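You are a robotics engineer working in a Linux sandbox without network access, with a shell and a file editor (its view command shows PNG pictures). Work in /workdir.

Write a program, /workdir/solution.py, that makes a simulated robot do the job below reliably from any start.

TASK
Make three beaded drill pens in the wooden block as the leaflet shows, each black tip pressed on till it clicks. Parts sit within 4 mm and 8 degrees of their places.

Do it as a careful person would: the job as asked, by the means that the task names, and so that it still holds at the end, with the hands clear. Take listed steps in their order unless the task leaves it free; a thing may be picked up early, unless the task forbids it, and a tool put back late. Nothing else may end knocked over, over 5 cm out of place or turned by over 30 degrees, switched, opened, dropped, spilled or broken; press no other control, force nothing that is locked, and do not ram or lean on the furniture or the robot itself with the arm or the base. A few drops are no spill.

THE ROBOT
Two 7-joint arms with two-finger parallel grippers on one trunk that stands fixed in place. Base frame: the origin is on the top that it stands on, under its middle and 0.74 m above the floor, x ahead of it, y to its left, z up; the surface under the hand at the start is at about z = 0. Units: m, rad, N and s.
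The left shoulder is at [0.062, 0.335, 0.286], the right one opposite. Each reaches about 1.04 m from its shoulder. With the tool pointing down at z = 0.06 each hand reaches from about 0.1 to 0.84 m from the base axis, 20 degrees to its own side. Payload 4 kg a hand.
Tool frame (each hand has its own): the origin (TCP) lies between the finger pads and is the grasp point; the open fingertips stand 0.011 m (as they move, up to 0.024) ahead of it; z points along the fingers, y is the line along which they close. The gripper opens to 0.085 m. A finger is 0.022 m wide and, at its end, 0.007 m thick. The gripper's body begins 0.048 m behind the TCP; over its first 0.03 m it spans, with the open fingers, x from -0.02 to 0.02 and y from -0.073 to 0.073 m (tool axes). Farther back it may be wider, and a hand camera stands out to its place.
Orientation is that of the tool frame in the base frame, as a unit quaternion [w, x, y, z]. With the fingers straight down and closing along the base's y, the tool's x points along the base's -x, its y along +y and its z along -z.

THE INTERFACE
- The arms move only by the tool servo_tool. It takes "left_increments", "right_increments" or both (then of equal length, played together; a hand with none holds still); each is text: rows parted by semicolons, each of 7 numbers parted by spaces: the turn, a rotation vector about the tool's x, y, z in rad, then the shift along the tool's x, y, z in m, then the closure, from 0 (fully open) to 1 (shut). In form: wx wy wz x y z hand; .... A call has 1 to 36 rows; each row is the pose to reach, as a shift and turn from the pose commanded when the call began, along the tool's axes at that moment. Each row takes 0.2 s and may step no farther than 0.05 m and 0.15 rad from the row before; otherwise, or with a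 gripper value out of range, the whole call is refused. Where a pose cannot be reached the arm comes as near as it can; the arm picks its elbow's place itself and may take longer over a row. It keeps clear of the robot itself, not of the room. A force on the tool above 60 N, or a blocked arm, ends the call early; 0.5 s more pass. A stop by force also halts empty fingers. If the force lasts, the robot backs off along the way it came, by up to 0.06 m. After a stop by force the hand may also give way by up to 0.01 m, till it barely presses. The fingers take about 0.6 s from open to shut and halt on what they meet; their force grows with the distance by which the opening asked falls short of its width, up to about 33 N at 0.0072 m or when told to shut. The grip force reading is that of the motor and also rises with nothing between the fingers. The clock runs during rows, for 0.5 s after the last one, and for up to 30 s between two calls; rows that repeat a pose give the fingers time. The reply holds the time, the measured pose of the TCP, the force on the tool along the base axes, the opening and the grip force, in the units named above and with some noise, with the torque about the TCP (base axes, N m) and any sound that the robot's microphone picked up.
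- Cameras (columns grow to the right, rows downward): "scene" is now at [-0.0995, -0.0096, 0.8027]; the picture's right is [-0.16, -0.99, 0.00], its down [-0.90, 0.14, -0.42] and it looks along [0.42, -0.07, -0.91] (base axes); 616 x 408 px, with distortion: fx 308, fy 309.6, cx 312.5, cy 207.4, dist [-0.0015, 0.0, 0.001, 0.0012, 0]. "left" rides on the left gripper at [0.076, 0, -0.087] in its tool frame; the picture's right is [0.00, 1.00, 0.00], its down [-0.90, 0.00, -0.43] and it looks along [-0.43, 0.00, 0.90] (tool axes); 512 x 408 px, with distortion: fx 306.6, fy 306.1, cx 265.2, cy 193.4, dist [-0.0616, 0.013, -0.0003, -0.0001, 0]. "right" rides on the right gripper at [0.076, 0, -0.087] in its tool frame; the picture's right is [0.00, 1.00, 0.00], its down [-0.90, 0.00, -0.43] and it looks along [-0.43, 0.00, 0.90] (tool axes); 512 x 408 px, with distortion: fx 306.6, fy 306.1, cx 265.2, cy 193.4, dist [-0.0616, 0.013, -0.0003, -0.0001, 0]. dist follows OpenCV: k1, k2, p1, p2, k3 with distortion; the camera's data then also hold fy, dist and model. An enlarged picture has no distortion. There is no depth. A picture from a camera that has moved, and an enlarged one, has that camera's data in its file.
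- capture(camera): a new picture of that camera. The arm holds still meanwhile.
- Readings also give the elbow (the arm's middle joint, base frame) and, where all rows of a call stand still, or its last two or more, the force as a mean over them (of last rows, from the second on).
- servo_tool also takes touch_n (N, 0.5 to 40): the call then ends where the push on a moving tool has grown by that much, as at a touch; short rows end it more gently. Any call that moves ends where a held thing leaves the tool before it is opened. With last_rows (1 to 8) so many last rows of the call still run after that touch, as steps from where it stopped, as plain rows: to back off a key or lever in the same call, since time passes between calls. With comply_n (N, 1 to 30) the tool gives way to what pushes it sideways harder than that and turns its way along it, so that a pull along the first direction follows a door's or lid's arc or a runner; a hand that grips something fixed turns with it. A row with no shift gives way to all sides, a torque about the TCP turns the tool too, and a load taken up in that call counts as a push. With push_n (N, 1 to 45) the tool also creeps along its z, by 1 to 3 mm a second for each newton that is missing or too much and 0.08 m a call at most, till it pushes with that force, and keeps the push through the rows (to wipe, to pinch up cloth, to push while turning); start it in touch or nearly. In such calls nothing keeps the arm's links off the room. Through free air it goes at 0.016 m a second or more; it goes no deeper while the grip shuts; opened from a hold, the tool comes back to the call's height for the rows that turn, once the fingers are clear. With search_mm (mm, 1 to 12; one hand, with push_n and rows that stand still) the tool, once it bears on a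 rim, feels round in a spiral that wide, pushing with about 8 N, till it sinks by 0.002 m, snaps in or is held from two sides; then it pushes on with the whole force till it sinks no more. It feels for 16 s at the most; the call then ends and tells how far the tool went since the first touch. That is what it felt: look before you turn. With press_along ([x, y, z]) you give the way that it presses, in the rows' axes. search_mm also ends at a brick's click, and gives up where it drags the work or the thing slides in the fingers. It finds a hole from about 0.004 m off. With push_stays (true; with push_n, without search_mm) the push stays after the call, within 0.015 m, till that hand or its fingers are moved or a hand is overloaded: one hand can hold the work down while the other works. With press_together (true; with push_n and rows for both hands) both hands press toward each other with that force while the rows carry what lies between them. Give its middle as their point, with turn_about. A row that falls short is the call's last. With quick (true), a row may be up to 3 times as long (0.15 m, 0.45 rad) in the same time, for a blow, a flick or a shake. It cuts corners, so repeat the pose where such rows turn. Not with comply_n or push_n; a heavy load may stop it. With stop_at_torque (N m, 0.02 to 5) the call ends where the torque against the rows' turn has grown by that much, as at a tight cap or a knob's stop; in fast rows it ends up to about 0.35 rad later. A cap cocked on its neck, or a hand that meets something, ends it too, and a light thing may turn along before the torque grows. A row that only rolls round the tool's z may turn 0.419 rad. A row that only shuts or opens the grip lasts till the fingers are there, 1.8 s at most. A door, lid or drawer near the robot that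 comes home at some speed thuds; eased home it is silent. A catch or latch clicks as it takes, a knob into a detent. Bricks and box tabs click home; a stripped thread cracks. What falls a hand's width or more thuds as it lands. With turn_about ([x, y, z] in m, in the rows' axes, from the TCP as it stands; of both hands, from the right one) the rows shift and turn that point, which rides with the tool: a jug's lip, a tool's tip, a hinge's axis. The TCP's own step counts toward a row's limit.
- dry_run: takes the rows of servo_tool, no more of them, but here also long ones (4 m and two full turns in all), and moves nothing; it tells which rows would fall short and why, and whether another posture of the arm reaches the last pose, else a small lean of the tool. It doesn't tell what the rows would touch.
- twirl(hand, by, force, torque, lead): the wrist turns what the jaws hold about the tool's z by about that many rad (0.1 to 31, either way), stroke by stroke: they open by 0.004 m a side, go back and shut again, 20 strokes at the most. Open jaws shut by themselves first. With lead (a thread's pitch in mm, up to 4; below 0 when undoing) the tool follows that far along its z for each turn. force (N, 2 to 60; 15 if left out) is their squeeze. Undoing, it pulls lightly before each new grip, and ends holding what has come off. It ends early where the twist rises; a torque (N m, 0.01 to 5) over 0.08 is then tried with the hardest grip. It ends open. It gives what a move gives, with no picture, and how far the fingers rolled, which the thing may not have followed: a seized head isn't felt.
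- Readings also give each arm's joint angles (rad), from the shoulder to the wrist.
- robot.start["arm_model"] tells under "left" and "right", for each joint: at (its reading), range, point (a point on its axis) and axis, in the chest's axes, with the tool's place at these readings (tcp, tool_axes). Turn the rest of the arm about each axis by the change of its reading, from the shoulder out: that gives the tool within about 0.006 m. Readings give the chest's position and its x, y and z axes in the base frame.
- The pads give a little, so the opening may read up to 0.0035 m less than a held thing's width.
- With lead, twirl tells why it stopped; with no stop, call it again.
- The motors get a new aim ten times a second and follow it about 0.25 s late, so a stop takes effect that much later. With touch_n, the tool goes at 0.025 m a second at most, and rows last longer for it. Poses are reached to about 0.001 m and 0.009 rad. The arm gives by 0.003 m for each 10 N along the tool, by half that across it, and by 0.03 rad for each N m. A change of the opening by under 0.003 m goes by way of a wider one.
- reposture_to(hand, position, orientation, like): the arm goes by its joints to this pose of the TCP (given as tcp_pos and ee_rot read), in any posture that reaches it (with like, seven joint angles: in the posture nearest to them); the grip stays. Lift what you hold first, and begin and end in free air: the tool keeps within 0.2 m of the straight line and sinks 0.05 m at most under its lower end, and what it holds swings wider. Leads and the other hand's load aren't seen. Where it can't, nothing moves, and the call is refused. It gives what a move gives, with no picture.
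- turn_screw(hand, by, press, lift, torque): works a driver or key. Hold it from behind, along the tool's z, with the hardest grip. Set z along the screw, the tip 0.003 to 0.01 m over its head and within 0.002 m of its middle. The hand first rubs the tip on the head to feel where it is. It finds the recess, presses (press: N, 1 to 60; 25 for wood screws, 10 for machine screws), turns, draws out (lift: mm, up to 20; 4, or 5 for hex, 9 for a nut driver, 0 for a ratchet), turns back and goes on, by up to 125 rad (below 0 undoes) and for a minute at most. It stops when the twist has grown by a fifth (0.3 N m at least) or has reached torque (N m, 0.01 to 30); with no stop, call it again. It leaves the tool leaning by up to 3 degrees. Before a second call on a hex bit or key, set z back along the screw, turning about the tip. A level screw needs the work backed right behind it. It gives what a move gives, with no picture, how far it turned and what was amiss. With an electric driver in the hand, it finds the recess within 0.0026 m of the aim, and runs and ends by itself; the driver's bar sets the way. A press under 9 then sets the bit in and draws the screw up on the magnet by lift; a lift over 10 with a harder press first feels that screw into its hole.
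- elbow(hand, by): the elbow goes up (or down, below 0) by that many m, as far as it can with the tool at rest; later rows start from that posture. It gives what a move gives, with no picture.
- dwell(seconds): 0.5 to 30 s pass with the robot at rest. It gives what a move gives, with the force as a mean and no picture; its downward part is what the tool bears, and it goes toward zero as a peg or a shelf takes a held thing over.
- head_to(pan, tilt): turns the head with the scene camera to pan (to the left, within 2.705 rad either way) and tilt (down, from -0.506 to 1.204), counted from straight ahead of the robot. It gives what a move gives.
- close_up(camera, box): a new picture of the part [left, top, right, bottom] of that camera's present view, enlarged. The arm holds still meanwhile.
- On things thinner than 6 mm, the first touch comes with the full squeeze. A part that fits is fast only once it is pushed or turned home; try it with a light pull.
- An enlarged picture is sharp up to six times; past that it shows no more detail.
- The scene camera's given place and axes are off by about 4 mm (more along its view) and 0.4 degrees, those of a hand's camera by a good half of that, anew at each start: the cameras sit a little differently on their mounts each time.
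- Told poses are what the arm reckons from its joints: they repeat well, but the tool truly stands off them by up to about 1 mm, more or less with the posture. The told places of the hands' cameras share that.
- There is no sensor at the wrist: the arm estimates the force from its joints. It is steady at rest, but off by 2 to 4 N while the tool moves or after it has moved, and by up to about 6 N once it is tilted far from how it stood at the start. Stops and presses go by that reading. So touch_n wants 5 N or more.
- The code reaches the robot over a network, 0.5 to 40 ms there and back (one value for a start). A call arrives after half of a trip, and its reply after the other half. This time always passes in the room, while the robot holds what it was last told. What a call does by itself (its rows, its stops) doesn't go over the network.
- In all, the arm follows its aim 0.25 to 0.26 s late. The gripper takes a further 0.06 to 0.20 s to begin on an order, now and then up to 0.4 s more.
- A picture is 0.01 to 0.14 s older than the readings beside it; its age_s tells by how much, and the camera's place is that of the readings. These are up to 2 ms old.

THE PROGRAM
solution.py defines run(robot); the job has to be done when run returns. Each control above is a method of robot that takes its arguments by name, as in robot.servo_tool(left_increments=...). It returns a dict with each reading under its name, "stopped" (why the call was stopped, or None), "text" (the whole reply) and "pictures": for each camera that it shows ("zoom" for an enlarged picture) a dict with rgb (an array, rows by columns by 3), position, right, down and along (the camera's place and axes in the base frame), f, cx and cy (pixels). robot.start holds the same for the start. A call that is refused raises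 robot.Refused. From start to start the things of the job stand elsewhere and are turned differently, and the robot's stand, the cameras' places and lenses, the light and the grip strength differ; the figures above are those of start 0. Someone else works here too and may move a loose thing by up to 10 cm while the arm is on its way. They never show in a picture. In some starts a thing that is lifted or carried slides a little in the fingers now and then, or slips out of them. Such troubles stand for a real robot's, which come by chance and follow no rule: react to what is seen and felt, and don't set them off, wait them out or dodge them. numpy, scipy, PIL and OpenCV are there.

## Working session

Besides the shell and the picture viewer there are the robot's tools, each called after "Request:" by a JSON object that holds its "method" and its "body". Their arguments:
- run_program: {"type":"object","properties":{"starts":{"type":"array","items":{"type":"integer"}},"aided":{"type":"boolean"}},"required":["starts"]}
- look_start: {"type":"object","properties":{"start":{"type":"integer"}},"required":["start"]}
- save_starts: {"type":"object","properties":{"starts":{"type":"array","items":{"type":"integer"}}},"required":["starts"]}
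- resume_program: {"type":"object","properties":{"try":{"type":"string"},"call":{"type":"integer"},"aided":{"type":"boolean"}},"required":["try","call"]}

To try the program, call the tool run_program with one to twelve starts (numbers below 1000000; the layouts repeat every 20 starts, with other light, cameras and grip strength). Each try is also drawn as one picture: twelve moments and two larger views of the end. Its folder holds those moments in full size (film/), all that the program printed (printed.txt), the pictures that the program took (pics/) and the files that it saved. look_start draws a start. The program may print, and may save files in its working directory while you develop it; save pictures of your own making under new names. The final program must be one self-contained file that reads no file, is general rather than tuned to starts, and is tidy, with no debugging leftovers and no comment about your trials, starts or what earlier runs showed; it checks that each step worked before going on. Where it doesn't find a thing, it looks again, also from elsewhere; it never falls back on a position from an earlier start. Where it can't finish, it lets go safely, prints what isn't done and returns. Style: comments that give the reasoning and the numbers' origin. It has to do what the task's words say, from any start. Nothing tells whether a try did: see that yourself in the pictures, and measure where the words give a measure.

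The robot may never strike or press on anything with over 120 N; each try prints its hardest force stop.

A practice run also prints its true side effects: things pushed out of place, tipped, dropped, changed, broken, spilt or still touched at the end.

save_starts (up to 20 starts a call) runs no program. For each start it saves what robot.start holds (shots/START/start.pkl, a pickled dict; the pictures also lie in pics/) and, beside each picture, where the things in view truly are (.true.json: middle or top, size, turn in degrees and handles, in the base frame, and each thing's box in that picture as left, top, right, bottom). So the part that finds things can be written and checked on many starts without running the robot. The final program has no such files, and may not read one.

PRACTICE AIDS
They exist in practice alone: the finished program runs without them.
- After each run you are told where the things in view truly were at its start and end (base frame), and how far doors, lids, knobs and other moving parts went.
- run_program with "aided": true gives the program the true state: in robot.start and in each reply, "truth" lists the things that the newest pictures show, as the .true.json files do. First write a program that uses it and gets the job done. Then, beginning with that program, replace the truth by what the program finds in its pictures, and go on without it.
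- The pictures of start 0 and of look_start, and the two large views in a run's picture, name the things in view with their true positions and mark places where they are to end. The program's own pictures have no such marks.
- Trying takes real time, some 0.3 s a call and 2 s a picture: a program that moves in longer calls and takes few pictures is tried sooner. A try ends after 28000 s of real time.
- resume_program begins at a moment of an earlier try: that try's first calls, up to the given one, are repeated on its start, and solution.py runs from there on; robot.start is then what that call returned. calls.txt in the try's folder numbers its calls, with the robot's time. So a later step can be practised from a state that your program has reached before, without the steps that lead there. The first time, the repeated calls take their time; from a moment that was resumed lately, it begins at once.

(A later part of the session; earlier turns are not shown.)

```bash
cd /workdir && cat dev/p4_kit.py dev/p4b_fingers.py dev/p5_motion.py
```

```text
# ------------------------------------------------------------------------------------------------
# The kit. All sizes were measured in enlarged pictures. A part's frame sits in its middle, with z
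# along its axis, pointing up when the part is in its place.
# ------------------------------------------------------------------------------------------------

def lathe(profile, facets):
    """The corners of a turned body, from (height, radius) pairs in mm."""
    around = np.arange(facets) * 2 * np.pi / facets
    return np.array([(r * np.cos(a), r * np.sin(a), z) for z, r in profile for a in around]) / 1000


def rings(height, radius, facets):
    """The rims of a bore at the lower and the upper end, as marks."""
    closed = np.arange(facets + 1) % facets
    return [(lathe([(end * height, radius)], facets)[closed], end * Z) for end in (-1, 1)]


@dataclass(eq=False)
class Shape:
    kind: str
    pieces: list        # convex bodies, as their corners
    marks: list
    width: float        # across the stretch that the fingers hold
    stretch: tuple      # where that stretch begins and ends, along the axis
    period: float       # the turn about the axis after which it looks the same; 0 if it is round
    reversible: bool    # whether both ends are alike

    def __post_init__(self):
        self.corners = np.vstack(self.pieces)
        self.foot, self.length = self.corners[:, 2].min(), np.ptp(self.corners[:, 2])
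        self.radius = np.hypot(self.corners[:, 0], self.corners[:, 1]).max()
        self.model = Model(self.pieces, self.marks)

    def solids(self, frame):
        return [cylinder(*apply(frame, np.outer([piece[:, 2].min(), piece[:, 2].max()], Z)),
                         np.hypot(piece[:, 0], piece[:, 1]).max()) for piece in self.pieces]

    def spheres(self, frame):
        heights = np.linspace(-0.5, 0.5, 7) * max(self.length - 2 * self.radius, 0)
        return placed(np.array([(0, 0, z, self.radius, 0.003) for z in heights]), frame)


BARREL = Shape("barrel", [lathe([(-60.3, 1.15), (-53.5, 1.15)], 16),                    # brass nib
                          lathe([(-53.5, 2), (-46, 5), (9.5, 5)], 24),                  # body
                          lathe([(-28.5, 7.5), (-25.5, 7.5)], 24),                      # collar
                          lathe([(9.5, 1.4), (58.8, 1.4), (60.3, 0.7)], 16)],           # rod
               [], 0.010, (-0.0255, 0.0095), 0, False)
GRIP = Shape("grip", [lathe([(-17, 7.5), (-13, 9), (13, 9), (17, 7.5)], 24)],
             rings(16, 5.3, 24), 0.018, (-0.013, 0.013), 0, True)
TALL_BEAD = Shape("bead", [lathe([(-7.5, 5.5), (-4.6, 8.5), (4.6, 8.5), (7.5, 5.5)], 12)],
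                  rings(7.5, 3.3, 12) + rings(6, 1.9, 12), 0.0164, (-0.0046, 0.0046), np.pi / 6, True)
WIDE_BEAD = Shape("bead", [lathe([(-6.5, 7), (-3.7, 9.5), (3.7, 9.5), (6.5, 7)], 8)],
                  rings(6.5, 3.3, 8) + rings(5.1, 1.9, 8), 0.0176, (-0.0037, 0.0037), np.pi / 4, True)
BLADE = np.array([(x, y, z) for x in (-1.3, 1.3) for y in (-5.2, 5.2) for z in (3.3, 11)]) / 1000
TIP = Shape("tip", [lathe([(-12, 6.75), (1.8, 6.75)], 24), BLADE], rings(12, 3.3, 24)[:1],
            0.0135, (-0.012, 0.0018), np.pi, False)
COLLAR_AT = -0.0285

# The leaflet's steps 2 to 7, each for the left, the middle and the right pen.
STEPS = [("silver",) * 3, ("lilac",) * 3, ("red", "green", "purple"), ("orange", "teal", "pink"),
         ("yellow", "blue", "white"), ("black",) * 3]
SHAPE_OF = {colour: shape for step, shape in
            zip(STEPS, (BARREL, GRIP, TALL_BEAD, WIDE_BEAD, TALL_BEAD, TIP)) for colour in step}


@dataclass(eq=False)
class Part:
    colour: str
    frame: np.ndarray
    score: float = 1.0      # how well the picture that showed it bore it out

    @property
    def shape(self):
        return SHAPE_OF[self.colour]

    @property
    def position(self):
        return self.frame[:3, 3]

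    @property
    def axis(self):
        return self.frame[:3, 2]

    @property
    def upright(self):
        return abs(self.axis[2]) > 0.995

    @property
    def name(self):
        return f"{self.colour} {self.shape.kind}"


# The bench's frame lies on the table under the block's middle hole, with y along the row of holes.
BOARD_TOP, BLOCK_TOP = 0.009, 0.049
BODY_TOP, ROD_TOP = BLOCK_TOP - COLLAR_AT + np.array([0.0098, 0.0603])     # of a barrel in its hole
BOARD = ([-0.100, -0.400, 0], [0.160, 0.400, BOARD_TOP])
BLOCK = ([-0.052, -0.105, BOARD_TOP], [0.028, 0.105, BLOCK_TOP])
TRAY = ([-0.135, 0.434, 0], [0.43, 0.70, 0.062])
TABLE = ([-0.375, -0.570, -0.2], [0.44, 0.70, 0])       # walls stand behind it and to its right
HOLES = np.array([(0, y, BLOCK_TOP) for y in (0.065, 0, -0.065)])
DOTS = np.array([hole - x * X for hole in HOLES for x in (0.0185, 0.030, 0.0415)])     # the colour legend
RAILS, SLOTS = (-0.0336, 0.0095), (0.160, 0.220, 0.280)
# A barrel lies in a slot with its nib forward, or turned round about the middle between the rails.
RACK = np.array([pose([np.mean(RAILS) + 0.017 * way, y, 0.034], frame_along(way * X, Z))
                 for y in SLOTS for way in (-1, 1)])


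def cuboid(low, high):
    return np.array([(x, y, z) for x in (low[0], high[0]) for y in (low[1], high[1]) for z in (low[2], high[2])])


def rectangle(left, right, bottom, top):
    return np.array([(0, left, bottom), (0, right, bottom), (0, right, top), (0, left, top), (0, left, bottom)]), -X


RACK_BOXES = [([x - 0.004, 0.140, BOARD_TOP], [x + 0.004, 0.300, 0.0292]) for x in RAILS] + [
    ([x - 0.004, y - 0.0095, 0.0292], [x + 0.004, y + 0.0095, 0.0340]) for x in RAILS for y in SLOTS]     # cheeks
CIRCLES = [(centre + rings(1, 5.1, 24)[1][0] * [1, 1, 0], Z) for centre in (*HOLES, *DOTS)]
BLOCK_MODEL = Model([cuboid(*BLOCK)], CIRCLES, 0.002)
BOARD_MODEL = Model([cuboid(*corners) for corners in (BLOCK, BOARD, *RACK_BOXES[:2])], CIRCLES, 0.003)
# The leaflet is an A3 sheet that leans back; the dark view from above is at its lower right.
LEAFLET_LEAN, SHEET, PANEL = 0.56, (0.210, -0.210, 0.003, 0.300), (-0.010, -0.190, 0.014, 0.081)
LEAFLET_MODEL = Model([], [rectangle(*SHEET), rectangle(*PANEL)], 0.004)


@dataclass
class Bench:
    """Everything that stands on the table."""
    frame: np.ndarray
    leaflet: np.ndarray                                     # middle of its foot, z up its face
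    loose: list = field(default_factory=list)
    pens: list = field(default_factory=lambda: [[], [], []])
    decoys: list = field(default_factory=list)              # what a close look showed not to be a part

    @property
    def parts(self):
        return self.loose + sum(self.pens, [])

    def point(self, *local):
        return apply(self.frame, [local])[0]

    def local(self, points):
        return (np.asarray(points) - self.frame[:3, 3]) @ self.frame[:3, :3]

    def over(self, corners, point, border=0.0):
        at = self.local(point)[:2]
        return np.all(at > np.subtract(corners[0][:2], border)) and np.all(at < np.add(corners[1][:2], border))

    def move(self, frame):
        """The board is loose, and the pens go with it."""
        for part in sum(self.pens, []):
            part.frame = frame @ np.linalg.inv(self.frame) @ part.frame
        self.frame = frame

    def seat(self, pen, shape):
        """The place of the next part on this pen, turned as the leaflet's view from above has it. The
        grip rests on the barrel's collar, the first bead on the top of its body."""
        if shape is BARREL:
            height = -COLLAR_AT
        elif shape is GRIP:
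            height = 0.003 - shape.foot
        else:
            height = BODY_TOP - BLOCK_TOP + sum(part.shape.length for part in self.pens[pen][2:]) - shape.foot
        return self.frame @ pose(HOLES[pen] + height * Z)

    def missing(self, colour):
        """How many parts of this colour the pens still lack."""
        return sum(STEPS, ()).count(colour) - sum(part.colour == colour for part in sum(self.pens, []))

    def furniture(self):
        return [box(self.frame, *corners) for corners in (
            BOARD, BLOCK, TRAY, ([-1, -1, -0.2], [1, 1.5, 0]), ([-1, -1, 0], [1, TABLE[0][1], 2]),
            ([TABLE[1][0], -1, 0], [1, 1.5, 2]), ([-0.11, 0.47, 0], [0.43, 1.2, 0.11]))     # cloths in the tray
        ] + [box(self.leaflet, [-0.003, -0.215, 0], [0.05, 0.215, 0.303])]

    def solids(self, without=None):
        solids = self.furniture() + [box(self.frame, *corners) for corners in RACK_BOXES]
        for x in (-0.050, 0.010, 0.070):
            solids.append(cylinder(self.point(x, 0.360, 0), self.point(x, 0.360, 0.026), 0.004))
        for x in (-0.055, 0, 0.055):
            solids += [cylinder(self.point(x, y, 0), self.point(x, y, 0.015), 0.002)
                       for y in (-0.160, -0.215, -0.270, -0.340)]
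        return solids + [solid for part in self.parts if part is not without
                         for solid in part.shape.solids(part.frame)]

    def cover(self, point, without=()):
        """The things near this point, which may hide some of what is there."""
        return [(BOARD_MODEL, self.frame)] + [
            (part.shape.model, part.frame) for part in self.parts
            if part not in without and np.linalg.norm((part.position - point)[:2]) < 0.08]


def slab(outline, low, high):
    """A flat body between two values of y, from its outline in x and z."""
    return np.array([(x, y, z) for x, z in outline for y in (low, high)])


def finger_model(opening, pads_only=False):
    """The fingers in the tool's frame. A pad is 22 by 37 mm with rounded corners; a pale stripe runs
    along its side, from 1.6 to 6.6 mm behind its face."""
    face, tip = opening / 2, fingertips(opening)
    rear, quarter = tip - 0.0372, np.linspace(0, np.pi / 2, 5)
    corner = np.column_stack([0.0066 + 0.0044 * np.cos(quarter), tip - 0.0044 * (1 - np.sin(quarter))])
    outline = np.vstack([corner, corner * [-1, 1], [(0.011, rear), (-0.011, rear)]])
    bodies = [slab(outline, face, face + 0.0066),
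              slab([(x, z) for x in (-0.007, 0.007) for z in (tip - 0.006, rear)], face + 0.0066, face + 0.013),
              slab([(x, z) for x in (-0.014, 0.014) for z in (rear - 0.003, -0.05)], face + 0.003, face + 0.03)]
    stripe = np.array([(0.011, face + 0.0016, z) for z in (tip - 0.0044, rear)])
    mirrors = ([1, 1, 1], [1, -1, 1])
    return Model([body * mirror for body in bodies[:1 if pads_only else 3] for mirror in mirrors],
                 [(stripe * mirror, X) for mirror in mirrors])


def camera_correction(views, tool):
    """Where a hand's camera truly sits, told by where it sees the open pads. This also leaves out the
    arm's own error, which the told camera pose shares with the told tool pose."""
    pads = finger_model(FULL_OPENING, pads_only=True)
    pads.points = pads.points - CAMERA_AT
    told = tool @ pose(CAMERA_AT)
    fit = Fit(pads, told, [0.0025] * 3 + [0.003] * 3, tool[:3, :3]).refine(
        views, (0.003, 0.0015, 0.0008, 0.0004, 0.0002, 0.0001), draws=1000)
    camera = views[0].told
    return np.linalg.inv(camera) @ told @ np.linalg.inv(fit.frame) @ camera, fit.score


# ------------------------------------------------------------------------------------------------
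# Moving the arms
# ------------------------------------------------------------------------------------------------

class Trouble(Exception):
    """A step didn't work. The job lets go of what it holds, looks again and has another try."""


# A row may step 0.05 m and 0.15 rad; a call may have 36 rows.
ROW_STEP, ROW_TURN, CALL_ROWS = 0.046, 0.138, 36
# Resting places: high enough for the other arm to work below and to leave the head's view free.
# The right arm has the wall beside it, so it can't swing out as the left one does.
REST = {"left": pose([0.33, 0.55, 0.36], tool_rotation(0)), "right": pose([0.38, -0.31, 0.42], tool_rotation(0))}


def room_at(hand, tools, joints, spheres, solids, margin=0):
    """The clearance of hand and arm at each of these poses; the margin is for the hand."""
    elbow, wrist, _ = forward(hand, joints)
    return np.minimum(clearance(placed(spheres, tools), solids) - margin,
                      clearance(arm_spheres(hand, elbow, wrist), solids))


def arc(hand, start, goal):
    """The tool's path if the joints turn evenly. It goes round the arm's own column and takes the wrist
    the way round that its range allows."""
    ends = inverse(hand, np.array([start, goal]))[0]
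    path = forward(hand, np.linspace(*ends, 200))[2]
    distance, angle = gap(path[1:], path[:-1])
    effort = np.concatenate([[0], np.cumsum(np.maximum(distance / ROW_STEP, angle / ROW_TURN))])
    shares = np.interp(np.linspace(0, effort[-1], int(effort[-1]) + 2)[1:], effort, np.linspace(0, 1, 200))
    return forward(hand, ends[0] + shares[:, None] * (ends[1] - ends[0]))[2]


def route(hand, start, goal, spheres, solids):
    """Rows that go up, across and down, at the lowest height that leaves room; None if none does."""
    best, most = None, -0.012
    for height in (0, 0.07, 0.10, 0.14, 0.18, 0.22, 0.27, 0.33, 0.40):
        first, last = (shifted(end, Z * max(height - end[2, 3], 0)) for end in (start, goal))
        if inverse(hand, last)[1] < -0.05:
            continue
        across = arc(hand, first, last)
        # The arm follows late and so cuts corners: the middle of a long way needs more room.
        fine = np.concatenate([straight(a, b, 0.016) for a, b in zip([first, *across], across)])
        away = np.minimum(gap(fine, start)[0], gap(fine, goal)[0])
        room = room_at(hand, fine, inverse(hand, fine)[0], spheres, solids, np.minimum(0.2 * away, 0.018)).min()
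        if room > most + 0.002:
            up, down = (straight(a, b, 0.035) if gap(a, b)[0] > 0 else np.empty((0, 4, 4))
                        for a, b in ((start, first), (last, goal)))
            best, most = (up, across, down), room
        if room > 0:
            break
    return best


class Arms:
    """The robot's readings, and moves that keep clear of the bench."""

    def __init__(self, robot):
        self.robot, self.reply, self.bench = robot, robot.start, None
        self.asked = {hand: FULL_OPENING for hand in HANDS}
        self.load = None        # the part in the working hand
        self.hold = None        # its pose in the tool's frame

    def call(self, control, **arguments):
        try:
            reply = getattr(self.robot, control)(**arguments)
        except self.robot.Refused as refusal:
            raise Trouble(f"{control} was refused: {refusal}") from None
        if "left_tcp_pos" in reply:
            self.reply = reply
        return reply

    def tool(self, hand):
        w, x, y, z = self.reply[hand + "_ee_rot"]
        return pose(self.reply[hand + "_tcp_pos"], Rotation.from_quat([x, y, z, w]).as_matrix())

    def joints(self, hand):
        return np.array(self.reply[hand + "_joint angles"])

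    def opening(self, hand):
        return self.reply[hand + "_gripper_width"]

    def force(self, hand):
        return np.array(self.reply[hand + "_wrist_force"])

    def rows(self, hand, path):
        steps = np.linalg.inv(self.tool(hand)) @ path
        closure = np.clip(1 - self.asked[hand] / FULL_OPENING, 0, 1)
        table = np.column_stack([Rotation.from_matrix(steps[:, :3, :3]).as_rotvec(), steps[:, :3, 3],
                                 np.full(len(steps), closure)])
        return {hand + "_increments": ";".join(" ".join(f"{v:.5f}" for v in row) for row in table)}

    def play(self, hand, path, **options):
        """Run through the poses; tell why the robot stopped early, if it did."""
        for piece in np.array_split(path, -(-len(path) // CALL_ROWS)):
            if gap(self.tool(hand), piece[0])[0] > 0.0495 or gap(self.tool(hand), piece[0])[1] > 0.1485:
                return "the arm fell short"
            reply = self.call("servo_tool", **self.rows(hand, piece), **options)
            if reply["stopped"]:
                return reply["stopped"]
        return None

    def line(self, hand, goal, step=0.02, **options):
        return self.play(hand, straight(self.tool(hand), goal, step), **options)

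    def set_opening(self, hand, opening):
        """One row that only works the fingers lasts till they are there."""
        self.asked[hand] = opening
        self.call("servo_tool", **{hand + "_increments":
                                   f"0 0 0 0 0 0 {np.clip(1 - opening / FULL_OPENING, 0, 1):.4f}"})

    def obstacles(self, hand, without=None, resting=False):
        """All that this arm must not touch; the other arm as it stands, or as it will rest."""
        idle = other(hand)
        joints = inverse(idle, REST[idle])[0] if resting and not self.rests(idle) else self.joints(idle)
        return TRUNK + arm_solids(idle, joints) + (self.bench.solids(without) if self.bench else [])

    def outline(self, hand):
        spheres = hand_spheres(self.opening(hand) if self.load else self.asked[hand])
        return np.vstack([spheres, self.load.shape.spheres(self.hold)]) if self.load else spheres

    def travel(self, hand, goal):
        """Move through free air. Rows are quick, but let the elbow wander; where it would wander far
        or come near the wall, the arm crosses by its joints instead, which also rights the elbow."""
        way = route(hand, self.tool(hand), goal, self.outline(hand), self.obstacles(hand))
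        if way is None:
            raise Trouble(f"the {hand} arm finds no free way")
        up, across, down = way
        path = np.concatenate([up, across, down])
        course = follow(hand, self.joints(hand), path)
        elbows, wrists, _ = forward(hand, course)
        strays = np.linalg.norm(elbows - forward(hand, inverse(hand, path)[0])[0], axis=-1)
        if (strays[-1] < 0.10 and np.all(np.abs(course) < JOINT_LIMIT - 0.02)
                and clearance(arm_spheres(hand, elbows, wrists), self.obstacles(hand)).min() > 0):
            stopped = self.play(hand, path)
        else:
            stopped = self.play(hand, up) if len(up) else None
            stopped = stopped or self.call(
                "reposture_to", hand=hand, position=across[-1, :3, 3].tolist(),
                orientation=Rotation.from_matrix(across[-1, :3, :3]).as_quat()[[3, 0, 1, 2]].tolist(),
                like=inverse(hand, across[-1])[0].tolist())["stopped"]
            stopped = stopped or (self.play(hand, down) if len(down) else None)
        distance, angle = gap(self.tool(hand), goal)
        if stopped or distance > 0.01 or angle > 0.05:
            raise Trouble(f"the {hand} arm didn't arrive: {stopped or 'it fell short'}")

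    def rests(self, hand):
        return gap(self.tool(hand), REST[hand])[0] < 0.02

    def rest(self, hand):
        if not self.rests(hand):
            self.travel(hand, REST[hand])
```

```bash
cd /workdir && cat dev/p6_plan.py dev/p7_find.py
```

```text
# ------------------------------------------------------------------------------------------------
# Choosing a hand, a hold and a way to put the part down. Costs are in rough units of risk.
# ------------------------------------------------------------------------------------------------

FINGER_GAP = 0.0045     # between each open pad and the part; camera and arm together err by about 1 mm
STANDOFF = 0.045        # from this far back the camera sees the part well ahead of the fingertips


@dataclass
class Goal:
    """Poses to choose from for a held part: its seat on a pen, or spots to set it down for a better hold."""
    shape: Shape
    spots: np.ndarray
    pen: int = None

    def __post_init__(self):
        # Each spot stands for all the turns, and for both ends, that are as good.
        step = self.shape.period if self.shape.period and self.pen is not None else np.radians(15)
        turns = pose(rotation=turn(Z, np.arange(0, 2 * np.pi - 1e-6, step)))
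        if self.shape.reversible:
            turns = np.concatenate([turns, turns @ pose(rotation=turn(X, np.pi))])
        self.spots = (np.reshape(self.spots, (-1, 1, 4, 4)) @ turns).reshape(-1, 4, 4)

    @property
    def rise(self):
        """How far above the spot the part is brought first: high enough to see what it goes onto."""
        if self.pen is None:
            return 0.03
        top = BLOCK_TOP if self.shape is BARREL else ROD_TOP
        return top + 0.010 + self.shape.radius - self.shape.foot - self.spots[0, 2, 3]

    def tools(self, hold):
        """The tool poses that put a part there that is held in this way. At a pen the camera has to see
        the part from the side, so a tilt may lower the camera but hardly lift it."""
        tools = self.spots @ np.linalg.inv(hold)
        if self.pen is None:
            return tools[(tilt_of(tools) < np.radians(58)) & (np.abs(tools[:, 2, 1]) < 0.4)]
        limit = 61 if self.shape is BARREL else 20 if self.shape is TIP else 53
        return tools[(tilt_of(tools) < np.radians(limit)) & (tools[:, 2, 0] < 0.27)]


@dataclass
class Plan:
    hand: str
    pick: np.ndarray        # the tool's pose when the fingers shut
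    goal: Goal
    cost: float


def tilt_of(tools):
    return np.arccos(np.clip(-tools[..., 2, 2], -1, 1))


def standoff(tools, by=STANDOFF):
    return shifted(tools, -by * tools[..., :3, 2])


def within_pad(across, back):
    """How far inside a pad's rounded outline a point lies that is so far behind the fingertips."""
    beyond = np.stack([np.abs(across) - 0.0066, 0.0044 - back], -1)
    return 0.0044 - np.linalg.norm(np.maximum(beyond, 0), axis=-1) - np.minimum(beyond.max(-1), 0)


def holds(part):
    """Tool poses that take the part by its sides, with their costs and slants. The spin is that of the
    closing line about the part's axis, the slant that of the fingers against the axis."""
    shape = part.shape
    spins, slants = np.radians(grid((0, 360, 7.5), (-180, 180, 15 if part.upright else 5)))
    rotations = part.frame[:3, :3] @ tool_rotation(spins, slants)
    rolls = np.arcsin(np.abs(rotations[:, 2, 1]).clip(max=1))
    costs = 2 * rolls + (1.2 if shape is BARREL else 2) * tilt_of(rotations)
    if shape.kind == "bead":        # it would turn in the fingers till they have two flats
        costs += 3 * np.abs(wrap(spins + np.pi / 2 - shape.period / 2, shape.period)) / shape.period
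    keep = (tilt_of(rotations) < np.radians(56)) & (rolls < np.radians(38 if shape is BARREL else 23))
    rotations, slants, costs = rotations[keep], slants[keep], costs[keep]

    # Where the middle of the part's stretch lies on the pads, and how much of the stretch they then touch.
    across, back = (values[:, None] for values in grid((-0.009, 0.01, 0.0015), (-0.004, 0.011, 0.002)))
    length = np.ptp(shape.stretch)
    along = np.linspace(-0.5, 0.5, 15)[:, None, None] * length
    axis = part.axis @ rotations
    inside = within_pad(across + along * axis[:, 0], back - along * axis[:, 2])
    touched = np.clip(inside / 0.002, 0, 1).mean(0) * length / min(length, 0.014)
    costs = costs + 3 * np.maximum(1 - touched, 0) + 400 * np.maximum(0.006 - inside.max(0), 0) + 60 * np.abs(across)
    place, way = np.nonzero((touched > 0.5) & (inside.max(0) > 0.0025))
    on_pad = np.column_stack([across, 0 * across, fingertips(shape.width) - back])[place]
    middle = part.position + np.mean(shape.stretch) * part.axis
    tools = pose(middle - np.einsum("nij,nj->ni", rotations[way], on_pad), rotations[way])
    return tools, costs[place, way], slants[way]


def pose_costs(hand, stages, solids):
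    """The cost of each of many ways to work, given as stages of tool poses and the hand's spheres there;
    infinite where one is out of reach or touches something. Also the joints at the first stage."""
    solved = [inverse(hand, tools) for tools, _ in stages]
    spare = np.min([spare for _, spare in solved], axis=0)
    room = np.where(spare > 0, 0.004, -1.0)
    for (tools, spheres), (joints, _) in zip(stages, solved):
        alive = room > 0
        room[alive] = np.minimum(room[alive], room_at(hand, tools[alive], joints[alive], spheres, solids))
    return np.where(room > 0, 2.5 * (1 - room / 0.004) ** 2 + 4 * np.maximum(0.2 - spare, 0), np.inf), solved[0][0]


def pick_costs(hand, part, tools, solids, finger_gap):
    shut, opened = hand_spheres(part.shape.width), hand_spheres(part.shape.width + 2 * finger_gap)
    line_of_sight = np.linspace([0, 0, STANDOFF + 0.02], CAMERA_AT, 24)[2:-8]
    looking = np.vstack([opened, np.column_stack([line_of_sight, np.zeros((len(line_of_sight), 2))])])
    costs, joints = pose_costs(hand, [
        (tools, shut), (tools, opened), (standoff(tools, 0.012), opened), (standoff(tools, 0.026), opened),
        (standoff(tools), looking), (shifted(tools, 0.04 * Z), shut)], solids)
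    if part.shape is BARREL:        # the pads must shut on the body, beside the collar
        room = clearance(placed(shut[:32], tools), [part.shape.solids(part.frame)[2]], 0.002)
        costs += np.where(room > 0, 1 - room / 0.002, np.inf)
    return costs, joints


def place_costs(hand, goal, tools, solids, joints_before):
    shut, opened = hand_spheres(goal.shape.width), hand_spheres(goal.shape.width + 0.007)
    costs, joints = pose_costs(hand, [(tools, opened), (standoff(tools, 0.02), opened), (standoff(tools), opened)] + [
        (shifted(tools, share * goal.rise * Z), shut) for share in (0.2, 0.6, 1)], solids)
    return costs + 1.5 * tilt_of(tools) + 0.25 * np.abs(joints - joints_before).max(-1)


def best_plan(arms, part, goal, hands=HANDS, finger_gap=FINGER_GAP, inertia=0.25):
    """The cheapest hold that also lets the part be brought to its goal, or None. Holds are tried in the
    order of what they cost by themselves, so the search can stop soon after the first that works."""
    tools, own_costs, slants = holds(part)
    for slant, first in zip(*np.unique(slants, return_index=True)):
        tilts = tilt_of(goal.tools(np.linalg.inv(tools[first]) @ part.frame))
        own_costs[slants == slant] += 1.5 * tilts.min() if len(tilts) else np.inf
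    order = np.argsort(own_costs)[:np.isfinite(own_costs).sum()]
    solids = {hand: arms.obstacles(hand, part, resting=True) for hand in hands}
    best, failures, tried = None, Counter(), set()
    for start in range(0, len(order), 400):
        batch, options = order[start:start + 400], []
        if best and own_costs[batch[0]] > best.cost - 1.5:
            break
        for hand in hands:
            costs, joints = pick_costs(hand, part, tools[batch], solids[hand], finger_gap)
            costs += own_costs[batch] + inertia * np.abs(joints - inverse(hand, arms.tool(hand))[0]).max(-1)
            options += zip(costs + 0.4 * arms.rests(hand), [hand] * len(batch), batch, joints)
        for cost, hand, i, joints in sorted(options, key=lambda option: option[0]):
            if cost > (best.cost - 0.5 if best else 100):
                break
            if failures[hand, slants[i]] > 10 or (hand, slants[i], round(cost, 1)) in tried:
                continue
            tried.add((hand, slants[i], round(cost, 1)))
            hold = np.linalg.inv(tools[i]) @ part.frame
            places = goal.tools(hold)
            costs = place_costs(hand, goal, places, solids[hand], joints)
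            cost += costs.min() - 1.5 * tilt_of(places).min() if len(places) else np.inf
            if cost < (best.cost if best else 100) and (
                    route(hand, arms.tool(hand), standoff(tools[i]), hand_spheres(0.03), solids[hand])):
                best = Plan(hand, tools[i], goal, cost)
            else:
                failures[hand, slants[i]] += 1
    return best


def free_places(bench, part):
    """Places on the board to set a part down, the roomiest first, as long as they are near the block."""
    x, y = grid((-0.07, 0.135, 0.02), (-0.36, 0.37, 0.02))
    points = apply(bench.frame, np.column_stack([x, y, 0 * x + BOARD_TOP]))
    standing = [solid for solid in bench.solids(part) + TRUNK if solid.distance(points).max() > 0
                and not np.allclose(solid.half[2], BOARD_TOP / 2) and solid.frame[2, 3] > 0]
    room = np.min([solid.distance(points + 0.006 * Z) for solid in standing], axis=0)
    merit, places = np.minimum(room, 0.06) - 0.05 * np.linalg.norm(points[:, :2] - [0.38, 0], axis=-1), []
    for i in np.argsort(-merit):
        if room[i] > 0.025 and all(np.linalg.norm(points[i] - place) > 0.1 for place in places):
            places.append(points[i])
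    return places[:3]


def standing_spots(bench, part):
    return [pose(place - part.shape.foot * Z) for place in free_places(bench, part)] if part.shape is not BARREL else []


def lying_spots(bench, part):
    if part.shape is BARREL:
        return [way for way in bench.frame @ RACK
                if all(gap(way, known.frame)[0] > 0.045 for known in bench.loose if known is not part)]
    return [pose(place + part.shape.width / 2 * Z, turn(Z, bearing) @ frame_along(X, Z))
            for place in free_places(bench, part)[:2]
            for bearing in np.arange(0, np.pi if part.shape.reversible else 6.2, np.pi / 4)]


def onward_goals(bench, part, pen):
    """Where a part may go next if it can be tipped up on the way: onto its pen, or else to stand."""
    goals, spots = [Goal(part.shape, bench.seat(pen, part.shape), pen)], standing_spots(bench, part)
    return goals + [Goal(part.shape, spots)] if spots and not part.upright else goals


def plan_for(arms, part, pen, **options):
    """The plan that gets the part onto the pen with the fewest changes of hold, or None."""
    bench = arms.bench
    for goal in onward_goals(bench, part, pen):
        plan = best_plan(arms, part, goal, **options)
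        if plan:
            return plan
    if part.upright:
        spots = standing_spots(bench, part)
    else:       # it lies where the hand can't tilt: lay it where it can
        frame, rated = part.frame, []
        for part.frame in lying_spots(bench, part):
            plan = best_plan(arms, part, onward_goals(bench, part, pen)[-1])
            rated += [(plan.cost, part.frame)] if plan else []
        part.frame = frame
        spots = [spot for cost, spot in rated if cost < min(cost for cost, _ in rated) + 1]
    return best_plan(arms, part, Goal(part.shape, spots), **options) if spots else None


def viewpoints(arms, point, distance, hands=HANDS, unlike=None):
    """Hands and tool poses, the handiest first, that have the camera look at the point from this far;
    if a line of sight is given, then from a clearly different side."""
    rotations = tool_rotation(*grid((0, 6.2, np.pi / 12), (-0.45, 0.7, 0.225)))
    tools = pose(point - rotations @ (CAMERA_AT + distance * CAMERA_LOOKS), rotations)
    sights = rotations @ CAMERA_LOOKS
    tools = tools[(sights[:, 2] < -0.6) & (True if unlike is None else sights @ unlike < np.cos(0.42))]
    options = []
    for hand in hands:
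        solids = arms.obstacles(hand, resting=True)
        costs, joints = pose_costs(hand, [(tools, hand_spheres(0.03) + [0, 0, 0, 0, 0.008])], solids)
        costs += 2 * tilt_of(tools) + 0.4 * np.abs(joints - inverse(hand, arms.tool(hand))[0]).max(-1)
        free = np.flatnonzero(np.isfinite(costs))
        if len(free):
            beside = [solid for solid in solids if solid.distance(point) > 0.005]
            free = free[~hidden(apply(tools[free], [CAMERA_AT])[:, 0], point, beside)]
        options += [(costs[i] + 0.5 * arms.rests(hand), hand, tools[i]) for i in free]
    return [option[1:] for option in sorted(options, key=lambda option: option[0])]


# ------------------------------------------------------------------------------------------------
# Finding things in pictures
# ------------------------------------------------------------------------------------------------

# How each colour shows: its red, green and blue as shares of the strongest of the three, and the tone
# of that one against the floor's. These are medians over pictures from all three cameras.
LOOKS = {"silver": (1, 0.90, 0.78, -0.21), "lilac": (1, 0.78, 0.89, -0.40), "red": (1, 0.32, 0.30, -0.11),
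         "green": (0.50, 1, 0.47, -0.32), "purple": (0.87, 0.50, 1, -0.40), "orange": (1, 0.53, 0.21, 0.04),
         "teal": (0.41, 1, 0.93, -0.24), "pink": (1, 0.54, 0.66, 0.06), "yellow": (1, 0.81, 0.19, 0.06),
         "blue": (0.40, 0.57, 1, -0.26), "white": (1, 0.96, 0.88, 0.12), "black": (1, 0.90, 0.80, -1.10)}
COARSE = (0.003, 0.0015, 0.0007)                 # blurs for pictures with a pixel or two to the mm
FINE = (0.003, 0.0015, 0.0007, 0.0004, 0.0002)   # and for enlarged ones with eight or so
MEASURED = 1.0                                   # the score given to a part after a close look
STANDING, LYING, LEANING = np.pi / 2, 0, 0.6     # slopes of a part's axis


def best_matches(view, frames, points, bright):
    """The few frames under which the picture is most nearly bright and dark at the points as told."""
    seen = view.tones_at(apply(frames, points)).mean(-1)
    agreement = unit(seen - seen.mean(-1, keepdims=True)) @ (bright - bright.mean())
    return frames[np.argsort(-agreement)[:8]]


def find_bench(view):
    """The dark block on its pale board, anywhere within the arms' reach."""
    x, y = grid((-0.09, 0.15, 0.012), (-0.13, 0.135, 0.012))
    beyond = np.maximum(np.abs(x + 0.012) - 0.040, np.abs(y) - 0.105)
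    points = np.column_stack([x, y, np.where(beyond > 0, BOARD_TOP, BLOCK_TOP)])
    keep = (beyond < -0.004) | (beyond > np.where(x > 0, 0.025, 0.008))     # the block hides what is behind it
    x, y, yaw = grid((0.15, 0.52, 0.012), (-0.3, 0.3, 0.012), (-0.32, 0.33, 0.08))
    frames = best_matches(view, pose(np.column_stack([x, y, 0 * x]), turn(Z, yaw)), points[keep], beyond[keep] > 0)
    return best_fit([Fit(BOARD_MODEL, frame, [0.008, 0.008, 0, 0, 0, 0.04]) for frame in frames],
                    [view], (0.012, 0.006, 0.003))


def find_leaflet(view, bench_frame):
    """The white sheet with its dark panel, behind the board."""
    y, z = grid((-0.24, 0.25, 0.02), (-0.025, 0.11, 0.014))
    within = [(y < left) & (y > right) & (z > bottom) & (z < top) for left, right, bottom, top in (SHEET, PANEL)]
    points, shades = np.column_stack([0 * y, y, z]), np.select(within[::-1], [0, 1], 0.7)
    x, y, yaw = grid((0.16, 0.36, 0.012), (-0.3, 0.3, 0.012), (-0.32, 0.33, 0.08))
    frames = bench_frame @ pose(np.column_stack([x, y, 0 * x]), turn(Z, yaw) @ turn(Y, LEAFLET_LEAN))
    return best_fit([Fit(LEAFLET_MODEL, frame, [0.008, 0.008, 0, 0, 0.01, 0.04])
                     for frame in best_matches(view, frames, points, shades)], [view], (0.012, 0.006, 0.003))


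def floors(bench, view, point):
    """The places on the line of sight through the point where a small part could rest, each with the
    height of its floor. Near an edge there are two."""
    places, covered = [], False
    for corners in (BLOCK, BOARD, TABLE):
        place = view.level_with(point, corners[1][2] + 0.008)
        if bench.over(corners, place, 0.004) and not covered:
            places.append((place, corners[1][2]))
        covered = covered or bench.over(corners, place, -0.004)
    return places


def resting_fits(shape, view, point, floor, slope):
    """Guesses for a part that rests on this floor where the point shows, its axis at about this slope."""
    if slope == STANDING:
        centre = view.level_with(point, floor - shape.foot)
        return [Fit(shape.model, pose(centre, turn(Z, yaw)), [0.003, 0.003, 0.0003, 0, 0, 0.2 * bool(shape.period)])
                for yaw in np.arange(0, shape.period or 0.1, 0.4)]
    centre = view.level_with(point, floor + (shape.width * np.cos(slope) + min(shape.length, 0.04) * np.sin(slope)) / 2)
    # A bead lies on a flat, and a tip with its blade any way up. What shows of a barrel is its body.
    rolls, rolling = ((0, np.pi / 2), 0.5) if shape is TIP else ((shape.period / 2,), 0.1 * (slope > 0))
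    step, ahead, lengthwise = (0.26, 0.018, 0.012) if shape is BARREL else (0.52, 0, 0.16 * shape.length)
    spread = [0.002 if slope else 0.0003, 0.003, lengthwise, step / 2, 0.25 if slope else 0.03, rolling]
    fits = []
    for bearing in np.arange(0, np.pi if shape.reversible and not slope else 6.2, step):
        axes = turn(Z, bearing) @ turn(Y, -slope) @ frame_along(X, Z)
        fits += [Fit(shape.model, pose(centre + ahead * axes[:, 2], axes @ turn(Z, roll)), spread, axes)
                 for roll in rolls]
    return fits


def misfit(colour, tones, floor_tones):
    """How far these tones are from the colour's, in units of their usual scatter. Gloss makes a strong
    colour paler or deeper and lends black the hue of its floor; only greys differ by brightness."""
    middle, look = np.median(tones, axis=0), np.array(LOOKS[colour])
    error = np.append(np.exp(middle - middle.max()), middle.max() - floor_tones.max()) - look
    paler = np.append(1 - look[:3], 0)
    error -= 0.55 * paler * (error @ paler) / max(paler @ paler, 0.25)
    scatter = np.array([0.075, 0.06, 0.085, 0.2 if colour in ("silver", "white", "black") else 0.5])
    return np.linalg.norm(error / scatter) / (1.6 if colour == "black" else 1)


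def colour_misfit(view, part):
    """The same for what the picture shows within the part's outline."""
    corners = max(part.shape.pieces, key=len) * 0.85
    outline = cv2.convexHull(np.rint(view.project(apply(part.frame, corners))).astype(np.int32))
    within = cv2.fillConvexPoly(np.zeros(view.size[::-1], np.uint8), outline, 1) > 0
    around = part.position + 0.02 * turn(view.frame[:3, 2], np.arange(0, 6.2, 0.2)) @ view.frame[:3, 0]
    floor_tones = np.median(view.tones_at(around[None])[0], axis=0)
    return misfit(part.colour, view.tones[within], floor_tones) if within.any() else np.inf


def table_scale(view):
    return view.scale(view.level_with(view.position + view.ray(view.size / 2), 0))


def blobs(view):
    """Spots of about a bead's size that are more colourful, brighter or darker than what is round them:
    how marked each is, a point on the line of sight to it, the tones in its middle and those round it."""
    scale = table_scale(view)
    floor = np.log(cv2.medianBlur(view.rgb, int(0.025 * scale) * 2 + 1).astype(np.float32) + 12)
    change = cv2.GaussianBlur(view.tones, (0, 0), 1) - floor
    grey = change.mean(-1)
    near, reach = int(0.003 * scale) + 1, np.ones((int(0.008 * scale) * 2 + 1,) * 2, np.uint8)
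    for contrast in (3 * np.linalg.norm(change - grey[..., None], axis=-1), 2 * grey, -0.7 * grey):
        smooth = cv2.GaussianBlur(contrast.clip(0, 2), (0, 0), 0.0055 * scale)
        # The lesser of the two curvatures: a spot falls off every way, an edge or a seam only one way.
        xx, yy, xy = (cv2.Sobel(smooth, -1, *order, scale=(0.0055 * scale) ** 2 / 4)
                      for order in ((2, 0), (0, 2), (1, 1)))
        marked = cv2.GaussianBlur(-(xx + yy) - np.hypot(xx - yy, 2 * xy), (0, 0), 1)
        for row, column in np.argwhere((marked == cv2.dilate(marked, reach)) & (marked > 0.04)):
            if view.inside(np.array([column, row]), 0.014 * scale):
                tones = view.tones[row - near:row + near + 1, column - near:column + near + 1].reshape(-1, 3)
                yield marked[row, column], view, view.position + view.ray([column, row]), tones, floor[row, column]


def judged(views, bench, colour, fits, blurs, cover=(), draws=150):
    """The best of the guesses, as a part. Its score is that of its edges, less for a wrong colour and
    for being sunk in the board or the block."""
    fit = best_fit(fits, views, blurs, cover, draws)
    part = Part(colour, fit.frame)
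    corners = bench.local(apply(part.frame, part.shape.corners))
    sunk = max(np.minimum(corners - low + Z, high - corners).min(-1).max() for low, high in np.array([BOARD, BLOCK]))
    part.score = fit.score - 0.02 * colour_misfit(views[-1], part) ** 2 - 0.15 * (sunk > 0.003)
    return part


def identify(view, bench, colour, point, blurs, enough, cover=(), draws=150):
    """How a part of this colour would best explain what shows at the point. Rarer ways to rest are
    tried only while the commoner ones score less than enough."""
    best = Part(colour, pose(point), -np.inf)
    for slope in (STANDING, LYING, LEANING)[colour == "silver":]:
        for _, floor in floors(bench, view, point) if best.score < enough else ():
            fits = resting_fits(SHAPE_OF[colour], view, point, floor, slope)
            part = judged([view], bench, colour, fits, blurs, cover, draws)
            part.score -= 0.03 * (slope == LEANING)
            best = max(best, part, key=lambda part: part.score)
        if best.score < 0.05 and slope == LYING:
            break
    return best


def covers(part, view, point, border):
    sight = view.position + np.outer(np.linalg.norm(part.position - view.position) + np.arange(-0.03, 0.03, 0.003),
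                                     unit(point - view.position))
    return min(solid.distance(sight).min() for solid in part.shape.solids(part.frame)) <= border


def sightings(views, bench, blockers):
    """The loose parts that these pictures seem to show."""
    wanted, found = [colour for colour in LOOKS if bench.missing(colour)], []
    for slot in (bench.frame @ RACK).reshape(-1, 2, 4, 4) if "silver" in wanted else ():
        middle = slot[:, :3, 3].mean(0)
        view = min(views, key=lambda view: np.abs(view.project(middle) / view.size - 0.5).max())
        if view.inside(view.project(middle), 0.03 * view.scale(middle)):
            fits = [Fit(BARREL.model, way, [0.003, 0.001, 0.0005, 0, 0, 0.01]) for way in slot]
            part = judged([view], bench, "silver", fits, COARSE)
            found += [part] * bool(part.score > 0.3)
    if len(found) >= bench.missing("silver") > 0:
        wanted.remove("silver")
    markings = apply(bench.frame, np.vstack([HOLES, DOTS]))
    for marked, view, point, tones, floor_tones in sorted((blob for view in views for blob in blobs(view)),
                                                          key=lambda blob: -blob[0]):
        places = floors(bench, view, point)
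        if (not places or any(part.score > 0.33 and covers(part, view, point, 0.004) for part in found)
                or np.linalg.norm(markings - view.level_with(point, BLOCK_TOP), axis=-1).min() < 0.008
                or hidden(view.position, places[0][0], blockers)):
            continue
        rivals = [identify(view, bench, colour, point, COARSE, 0.38) for colour in wanted
                  if misfit(colour, tones, floor_tones) < 2.8]
        if rivals:
            found.append(max(rivals, key=lambda part: part.score))
            found[-1].score -= max(0.15 - marked, 0)
    return found


def in_plain_view(views, points, blockers):
    return np.any([view.inside(view.project(points), 0.02 * table_scale(view)) & (view.depth(points) > 0)
                   for view in views], axis=0) & ~hidden(views[0].position, points, blockers)


def notice(views, bench, blockers):
    """Bring the list of loose parts up to date with pictures from one place. Sure sightings are all
    kept, doubtful ones only while too few parts of their colour are known."""
    found = sightings(views, bench, blockers)
    for part in found:
        part.score -= 0.12 * sum(decoy.colour == part.colour and gap(decoy.frame, part.frame)[0] < 0.015
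                                 for decoy in bench.decoys)
    found += [part for part in bench.loose
              if part.score >= MEASURED or not in_plain_view(views, part.position, blockers)]
    bench.loose = []
    for part in sorted(found, key=lambda part: -part.score):
        lacking = sum(known.colour == part.colour for known in bench.loose) < bench.missing(part.colour)
        if (part.score > (0.27 if lacking else 0.42)
                and all(gap(part.frame, known.frame)[0] > 0.013 for known in bench.loose)):
            bench.loose.append(part)
```

```bash
cd /workdir && cat dev/off.py dev/lg.py /tmp/t.py dev/e6.py dev/mont.py; ls runs; ls /tmp/*.py
```

```text
# offline stand-in for the robot, to exercise the planner on the true layouts
exec(open('/workdir/dev/lg.py').read())
class Fake:
    Refused=KeyError
    def __init__(s,n): s.start=pickle.load(open(f'/workdir/shots/{n}/start.pkl','rb'))
def setq(arms,h,T):
    r=dict(arms.reply); r[h+'_tcp_pos']=T[:3,3]; r[h+'_ee_rot']=Rotation.from_matrix(T[:3,:3]).as_quat()[[3,0,1,2]]; r[h+'_joint angles']=inverse(h,T)[0]; arms.reply=r
def truth_parts(things):
    out=[]
    for t in things:
        c=t['name'].split()[0]
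        if c not in SHAPE_OF or 'tilt' not in t: continue
        if c=='silver': R=frame_along(-X,Z) if t['tilt']>45 else np.eye(3)
        elif t['tilt'] in (0,180): R=turn(Z,np.radians(t['yaw']+90*(c=='black')))
        else:
            a=np.radians(min(t['tilt'],180-t['tilt'])); R=frame_along(np.sin(a)*(Y if c=='lilac' and a<1.4 else X)+np.cos(a)*Z,Z)@turn(Z,SHAPE_OF[c].period/2)
        out.append(Part(c,pose(t['centre'],R)))
    return out
def world(n):
    things=json.load(open(f'/workdir/shots/{n}/pics/000_scene.true.json'))['things']
    b=things[0]['centre']; F=pose([b[0]+0.029,b[1]-0.280,0])
    arms=Arms(Fake(n)); fb=find_bench(View(arms.reply['pictures']['scene'])); fl=find_leaflet(View(arms.reply['pictures']['scene']),fb.frame)
    if gap(fb.frame,F)[0]>0.012 or fl.score<0.4: print('!! bench',fb.score,(fb.frame-F)[:3,3],fl.score)
    arms.bench=Bench(F,F@np.linalg.inv(fb.frame)@fl.frame,truth_parts(things))
    for h in HANDS: setq(arms,h,REST[h])
    return arms
# helpers for logs that experiment runs saved
import pickle,glob,json,time,sys
for f in sorted(glob.glob('/workdir/dev/p[0-8]*.py')): exec(open(f).read())
from PIL import Image
np.set_printoptions(precision=3, suppress=True, linewidth=170)
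def log(r): return pickle.load(open((glob.glob(f'/workdir/runs/{r}/log.pkl') or sorted(glob.glob(f'/workdir/runs/{r}*/log.pkl')))[-1],'rb'))
def sheet(ims,cols=3,w=512,out='/tmp/a.png',tags=None):
    h=max(int(w*im.shape[0]/im.shape[1]) for im in ims); rows=-(-len(ims)//cols); W=np.zeros((rows*h,cols*w,3),np.uint8)
    for i,im in enumerate(ims):
        if im.ndim==2: im=np.dstack([im]*3)
        im=cv2.resize(np.ascontiguousarray(im).astype(np.uint8),(w,int(w*im.shape[0]/im.shape[1])),interpolation=cv2.INTER_AREA if w<im.shape[1] else cv2.INTER_CUBIC)
        if tags: cv2.putText(im,str(tags[i]),(3,13),0,0.45,(255,0,0),1)
        W[i//cols*h:i//cols*h+im.shape[0],i%cols*w:i%cols*w+w]=im
    Image.fromarray(W).save(out)
def overlay(view,items,cover=(),im=None,col=(0,255,0)):
    im=view.rgb.copy() if im is None else im
    for m,f in items:
        p,_,w=m.seen(f,view,cover)
        for u in view.project(p): cv2.circle(im,(int(round(u[0])),int(round(u[1]))),1,col,-1)
    return im
STARTS=(1,2,3,4,5,7,8,12,13,18)
CAL=pickle.load(open('/workdir/dev/cal.pkl','rb'))
exec(open('/workdir/dev/off.py').read())
for n in (map(int,sys.argv[1:]) if len(sys.argv)>1 else range(20)):
    arms=world(n); b=arms.bench; t0=time.time(); out=[]
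    for step in STEPS:
        for pen in (0,1,2):
            c=step[pen]; sh=SHAPE_OF[c]; ps=[p for p in b.loose if p.colour==c]
            if ps:
                p=min(ps,key=lambda p:p.position[1])
                for k in range(3):
                    t1=time.time(); pl=plan_for(arms,p,pen); t1=time.time()-t1
                    if pl is None: out.append(f'NO {c} {(b.local(p.position)*1000).round()} {p.axis[2]:.1f} {t1:.0f}s'); break
                    h=pl.hand; setq(arms,other(h),REST[other(h)]); hold=np.linalg.inv(pl.pick)@p.frame; S=arms.obstacles(h,p)
                    W=pl.goal.tools(hold); T=W[np.argmin(place_costs(h,pl.goal,W,S,inverse(h,pl.pick)[0]))]
                    ok=route(h,shifted(pl.pick,0.04*Z),shifted(T,pl.goal.rise*Z),np.vstack([hand_spheres(sh.width),sh.spheres(hold)]),S)
                    setq(arms,h,standoff(T))
                    if not route(h,standoff(T),REST[h],hand_spheres(0.03),S): out.append('NOREST')
                    if sh is BARREL or tilt_of(pl.pick)>0.01 or not ok or pl.cost>4 or pl.goal.pen is None:
                        m=apply(hold,[[0,0,np.mean(sh.stretch)]])[0]
                        out.append(f'{c[:3]} {h[0]} {pl.cost:.1f} t{np.degrees(tilt_of(pl.pick)):.0f}/{np.degrees(tilt_of(T)):.0f} ({m[0]*1000:.0f},{(fingertips(sh.width)-m[2])*1000:.0f})'+(' ->LAY' if pl.goal.pen is None else '')+('' if ok else ' NOROUTE')+(f' {t1:.0f}s' if t1>3 else ''))
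                    if pl.goal.pen is not None: break
                    p.frame=T@hold
                b.loose.remove(p)
            b.pens[pen].append(Part(c,b.seat(pen,sh)))
    print(n,'%.0fs'%(time.time()-t0),'; '.join(out),flush=True)

import time, pickle
LOG=[]
def zoom(a,h,v,P,size,tag,**k):
    u=v.project(P); half=max(v.scale(P)*size/2,v.size[1]/12)
    hw=half*v.size[0]/v.size[1]
    u=np.clip(u,[hw,half],v.size-[hw,half])
    r=a.call('close_up',camera=h,box=[int(u[0]-hw),int(u[1]-half),int(u[0]+hw),int(u[1]+half)])
    note(a,h,r,'zoom',tag,P=P,**k)
TRUTH=[]
def note(a,h,r,key,tag,**k):
    for t in r['truth']:
        if not any(np.linalg.norm(np.subtract(t['centre'],q['centre']))<0.004 for q in TRUTH): TRUTH.append(t)
    LOG.append(dict(tag=tag,hand=h,tool=a.tool(h) if h!='scene' else None,pic=r['pictures'][key],opening=a.opening(h) if h!='scene' else 0,truth=r['truth'],joints={g:a.joints(g) for g in HANDS},**k))
def cap(a,h,tag,**k):
    r=a.call('capture',camera=h); note(a,h,r,h,tag,**k); return View(r['pictures'][h])
def goto(a,P,rng,dist=0.175):
    b,t=(g.ravel() for g in np.meshgrid(np.radians(np.arange(0,360,15)),[0,0.25,-0.25,0.45]))
    R=tool_rotation(b,t); G=pose(P-R@(CAMERA_AT+dist*CAMERA_LOOKS),R); opts=[]
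    for h in HANDS:
        c,j=pose_costs(h,[G],hand_spheres(0.03),a.obstacles(h,resting=True))
        c=c+2*abs(t)+0.4*abs(j-a.joints(h)).max(-1)+0.7*a.rests(h)+0.6*rng.random(len(c))
        opts+=[(x,h,g) for x,g in zip(c,G) if np.isfinite(x)]
    for _,h,g in sorted(opts,key=lambda o:o[0])[:4]:
        try:
            a.rest(other(h)); a.asked[h]=0.03; a.travel(h,g); return h
        except Trouble as e: print(e)
def run(robot):
    a=Arms(robot); t0=time.time(); rng=np.random.default_rng(int(robot.start['pictures']['scene']['rgb'].sum()))
    T=robot.start['truth']; b=[t for t in T if 'silver' in t['name']][0]['centre']; F=pose([b[0]+0.029,b[1]-0.280,0])
    a.bench=B=Bench(F,F@pose([0.2,0.05,0],turn(Y,0.6)),[])
    try:
        for h in HANDS: a.rest(h)
        v=cap(a,'scene','scene wide')
        u=v.project(apply(F,[[x,y,0] for x in (-0.3,0.24) for y in (-0.53,0.46)]))
        lo,hi=np.maximum(u.min(0),0),np.minimum(u.max(0),v.size); w=v.size/4.5
        for y in np.linspace(lo[1],hi[1]-w[1],int(np.ceil((hi[1]-lo[1])/w[1]*1.05))):
            for x in np.linspace(lo[0],hi[0]-w[0],int(np.ceil((hi[0]-lo[0])/w[0]*1.05))):
                note(a,'scene',a.call('close_up',camera='scene',box=[int(x),int(y),int(x+w[0]),int(y+w[1])]),'zoom','scene')
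        for h in HANDS:
            v=cap(a,h,'rest wide')
            for s in (1,-1): zoom(a,h,v,apply(a.tool(h),[[0.005,s*(0.0455),fingertips(0.085)-0.012]])[0],0.048,'finger%d'%s)
        parts=[t for t in TRUTH if t['name'].split()[0] in SHAPE_OF]
        B.loose=[Part(t['name'].split()[0],pose(t['centre'],frame_along(-X) if 'silver' in t['name'] else np.eye(3))) for t in parts]
        odd=[t for t in parts if 5<t['tilt']<175 and 'silver' not in t['name']]
        rest=[t for t in parts if t not in odd]
        pick=odd*2+[t for t in rest if 'white' in t['name']]+[t for t in rest if 'black' in t['name']][:2]+[rest[i] for i in rng.permutation(len(rest))[:3]]
        h=goto(a,B.point(-0.015,0,0.049),rng,0.2)
        if h: zoom(a,h,cap(a,h,'block wide'),B.point(-0.015,0,0.049),0.15,'block')
        for t in sorted(pick,key=lambda t:t['centre'][1]):
            P=np.array(t['centre']); h=goto(a,P,rng)
            if h: zoom(a,h,cap(a,h,'part wide',thing=t),P,0.14 if 'silver' in t['name'] else 0.05,'part',thing=t)
    finally:
        pickle.dump(LOG+[dict(tag='truth',truth=TRUTH,bench=F)],open('log.pkl','wb'))
    print('real %.0f'%(time.time()-t0))
import sys,glob
from PIL import Image, ImageDraw
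def mont(files,cols=3,w=512,out='/tmp/a.png'):
    ims=[Image.open(f).convert('RGB') for f in files]
    h=int(w*0.8)
    W=Image.new('RGB',(w*cols,h*((len(ims)+cols-1)//cols)))
    for i,(im,f) in enumerate(zip(ims,files)):
        s=min(w/im.width,h/im.height); im=im.resize((int(im.width*s),int(im.height*s)),Image.LANCZOS)
        ImageDraw.Draw(im).text((3,3),f.split('/')[-1][:-4],fill=(255,0,0))
        W.paste(im,((i%cols)*w,(i//cols)*h))
    W.save(out)
if __name__=='__main__':
    run=sorted(glob.glob('/workdir/runs/%s*'%sys.argv[1]))[-1]
    cols=int(sys.argv[2]); w=int(sys.argv[3])
    fs=[]
    for a in sys.argv[4:]:
        if a=='all': fs+=sorted(glob.glob(run+'/pics/*.png'))[3:]
        elif '-' in a and a[0].isdigit():
            lo,hi=map(int,a.split('-')); fs+=[f for f in sorted(glob.glob(run+'/pics/*.png'),key=lambda f:int(f.split('/')[-1].split('_')[0])) if lo<=int(f.split('/')[-1].split('_')[0])<=hi]
        elif a.isdigit(): fs+=sorted(glob.glob(run+'/pics/%03d_*.png'%int(a)))
        else: fs+=sorted(glob.glob(run+'/'+a))
    mont(fs,cols,w)
002_start1
003_start0
004_start0
005_start0
006_start0
007_start0
008_start0
008_start14
008_start8
009_start0
010_start0
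011_start1
011_start12
011_start13
011_start18
011_start2
011_start3
011_start4
011_start5
011_start7
011_start8
/tmp/ba.py
/tmp/ba2.py
/tmp/c.py
/tmp/col.py
/tmp/d.py
/tmp/f.py
/tmp/fg.py
/tmp/g.py
/tmp/k.py
/tmp/m.py
/tmp/s.py
/tmp/s2.py
/tmp/s3.py
/tmp/t.py
/tmp/t2.py
/tmp/tn.py
```

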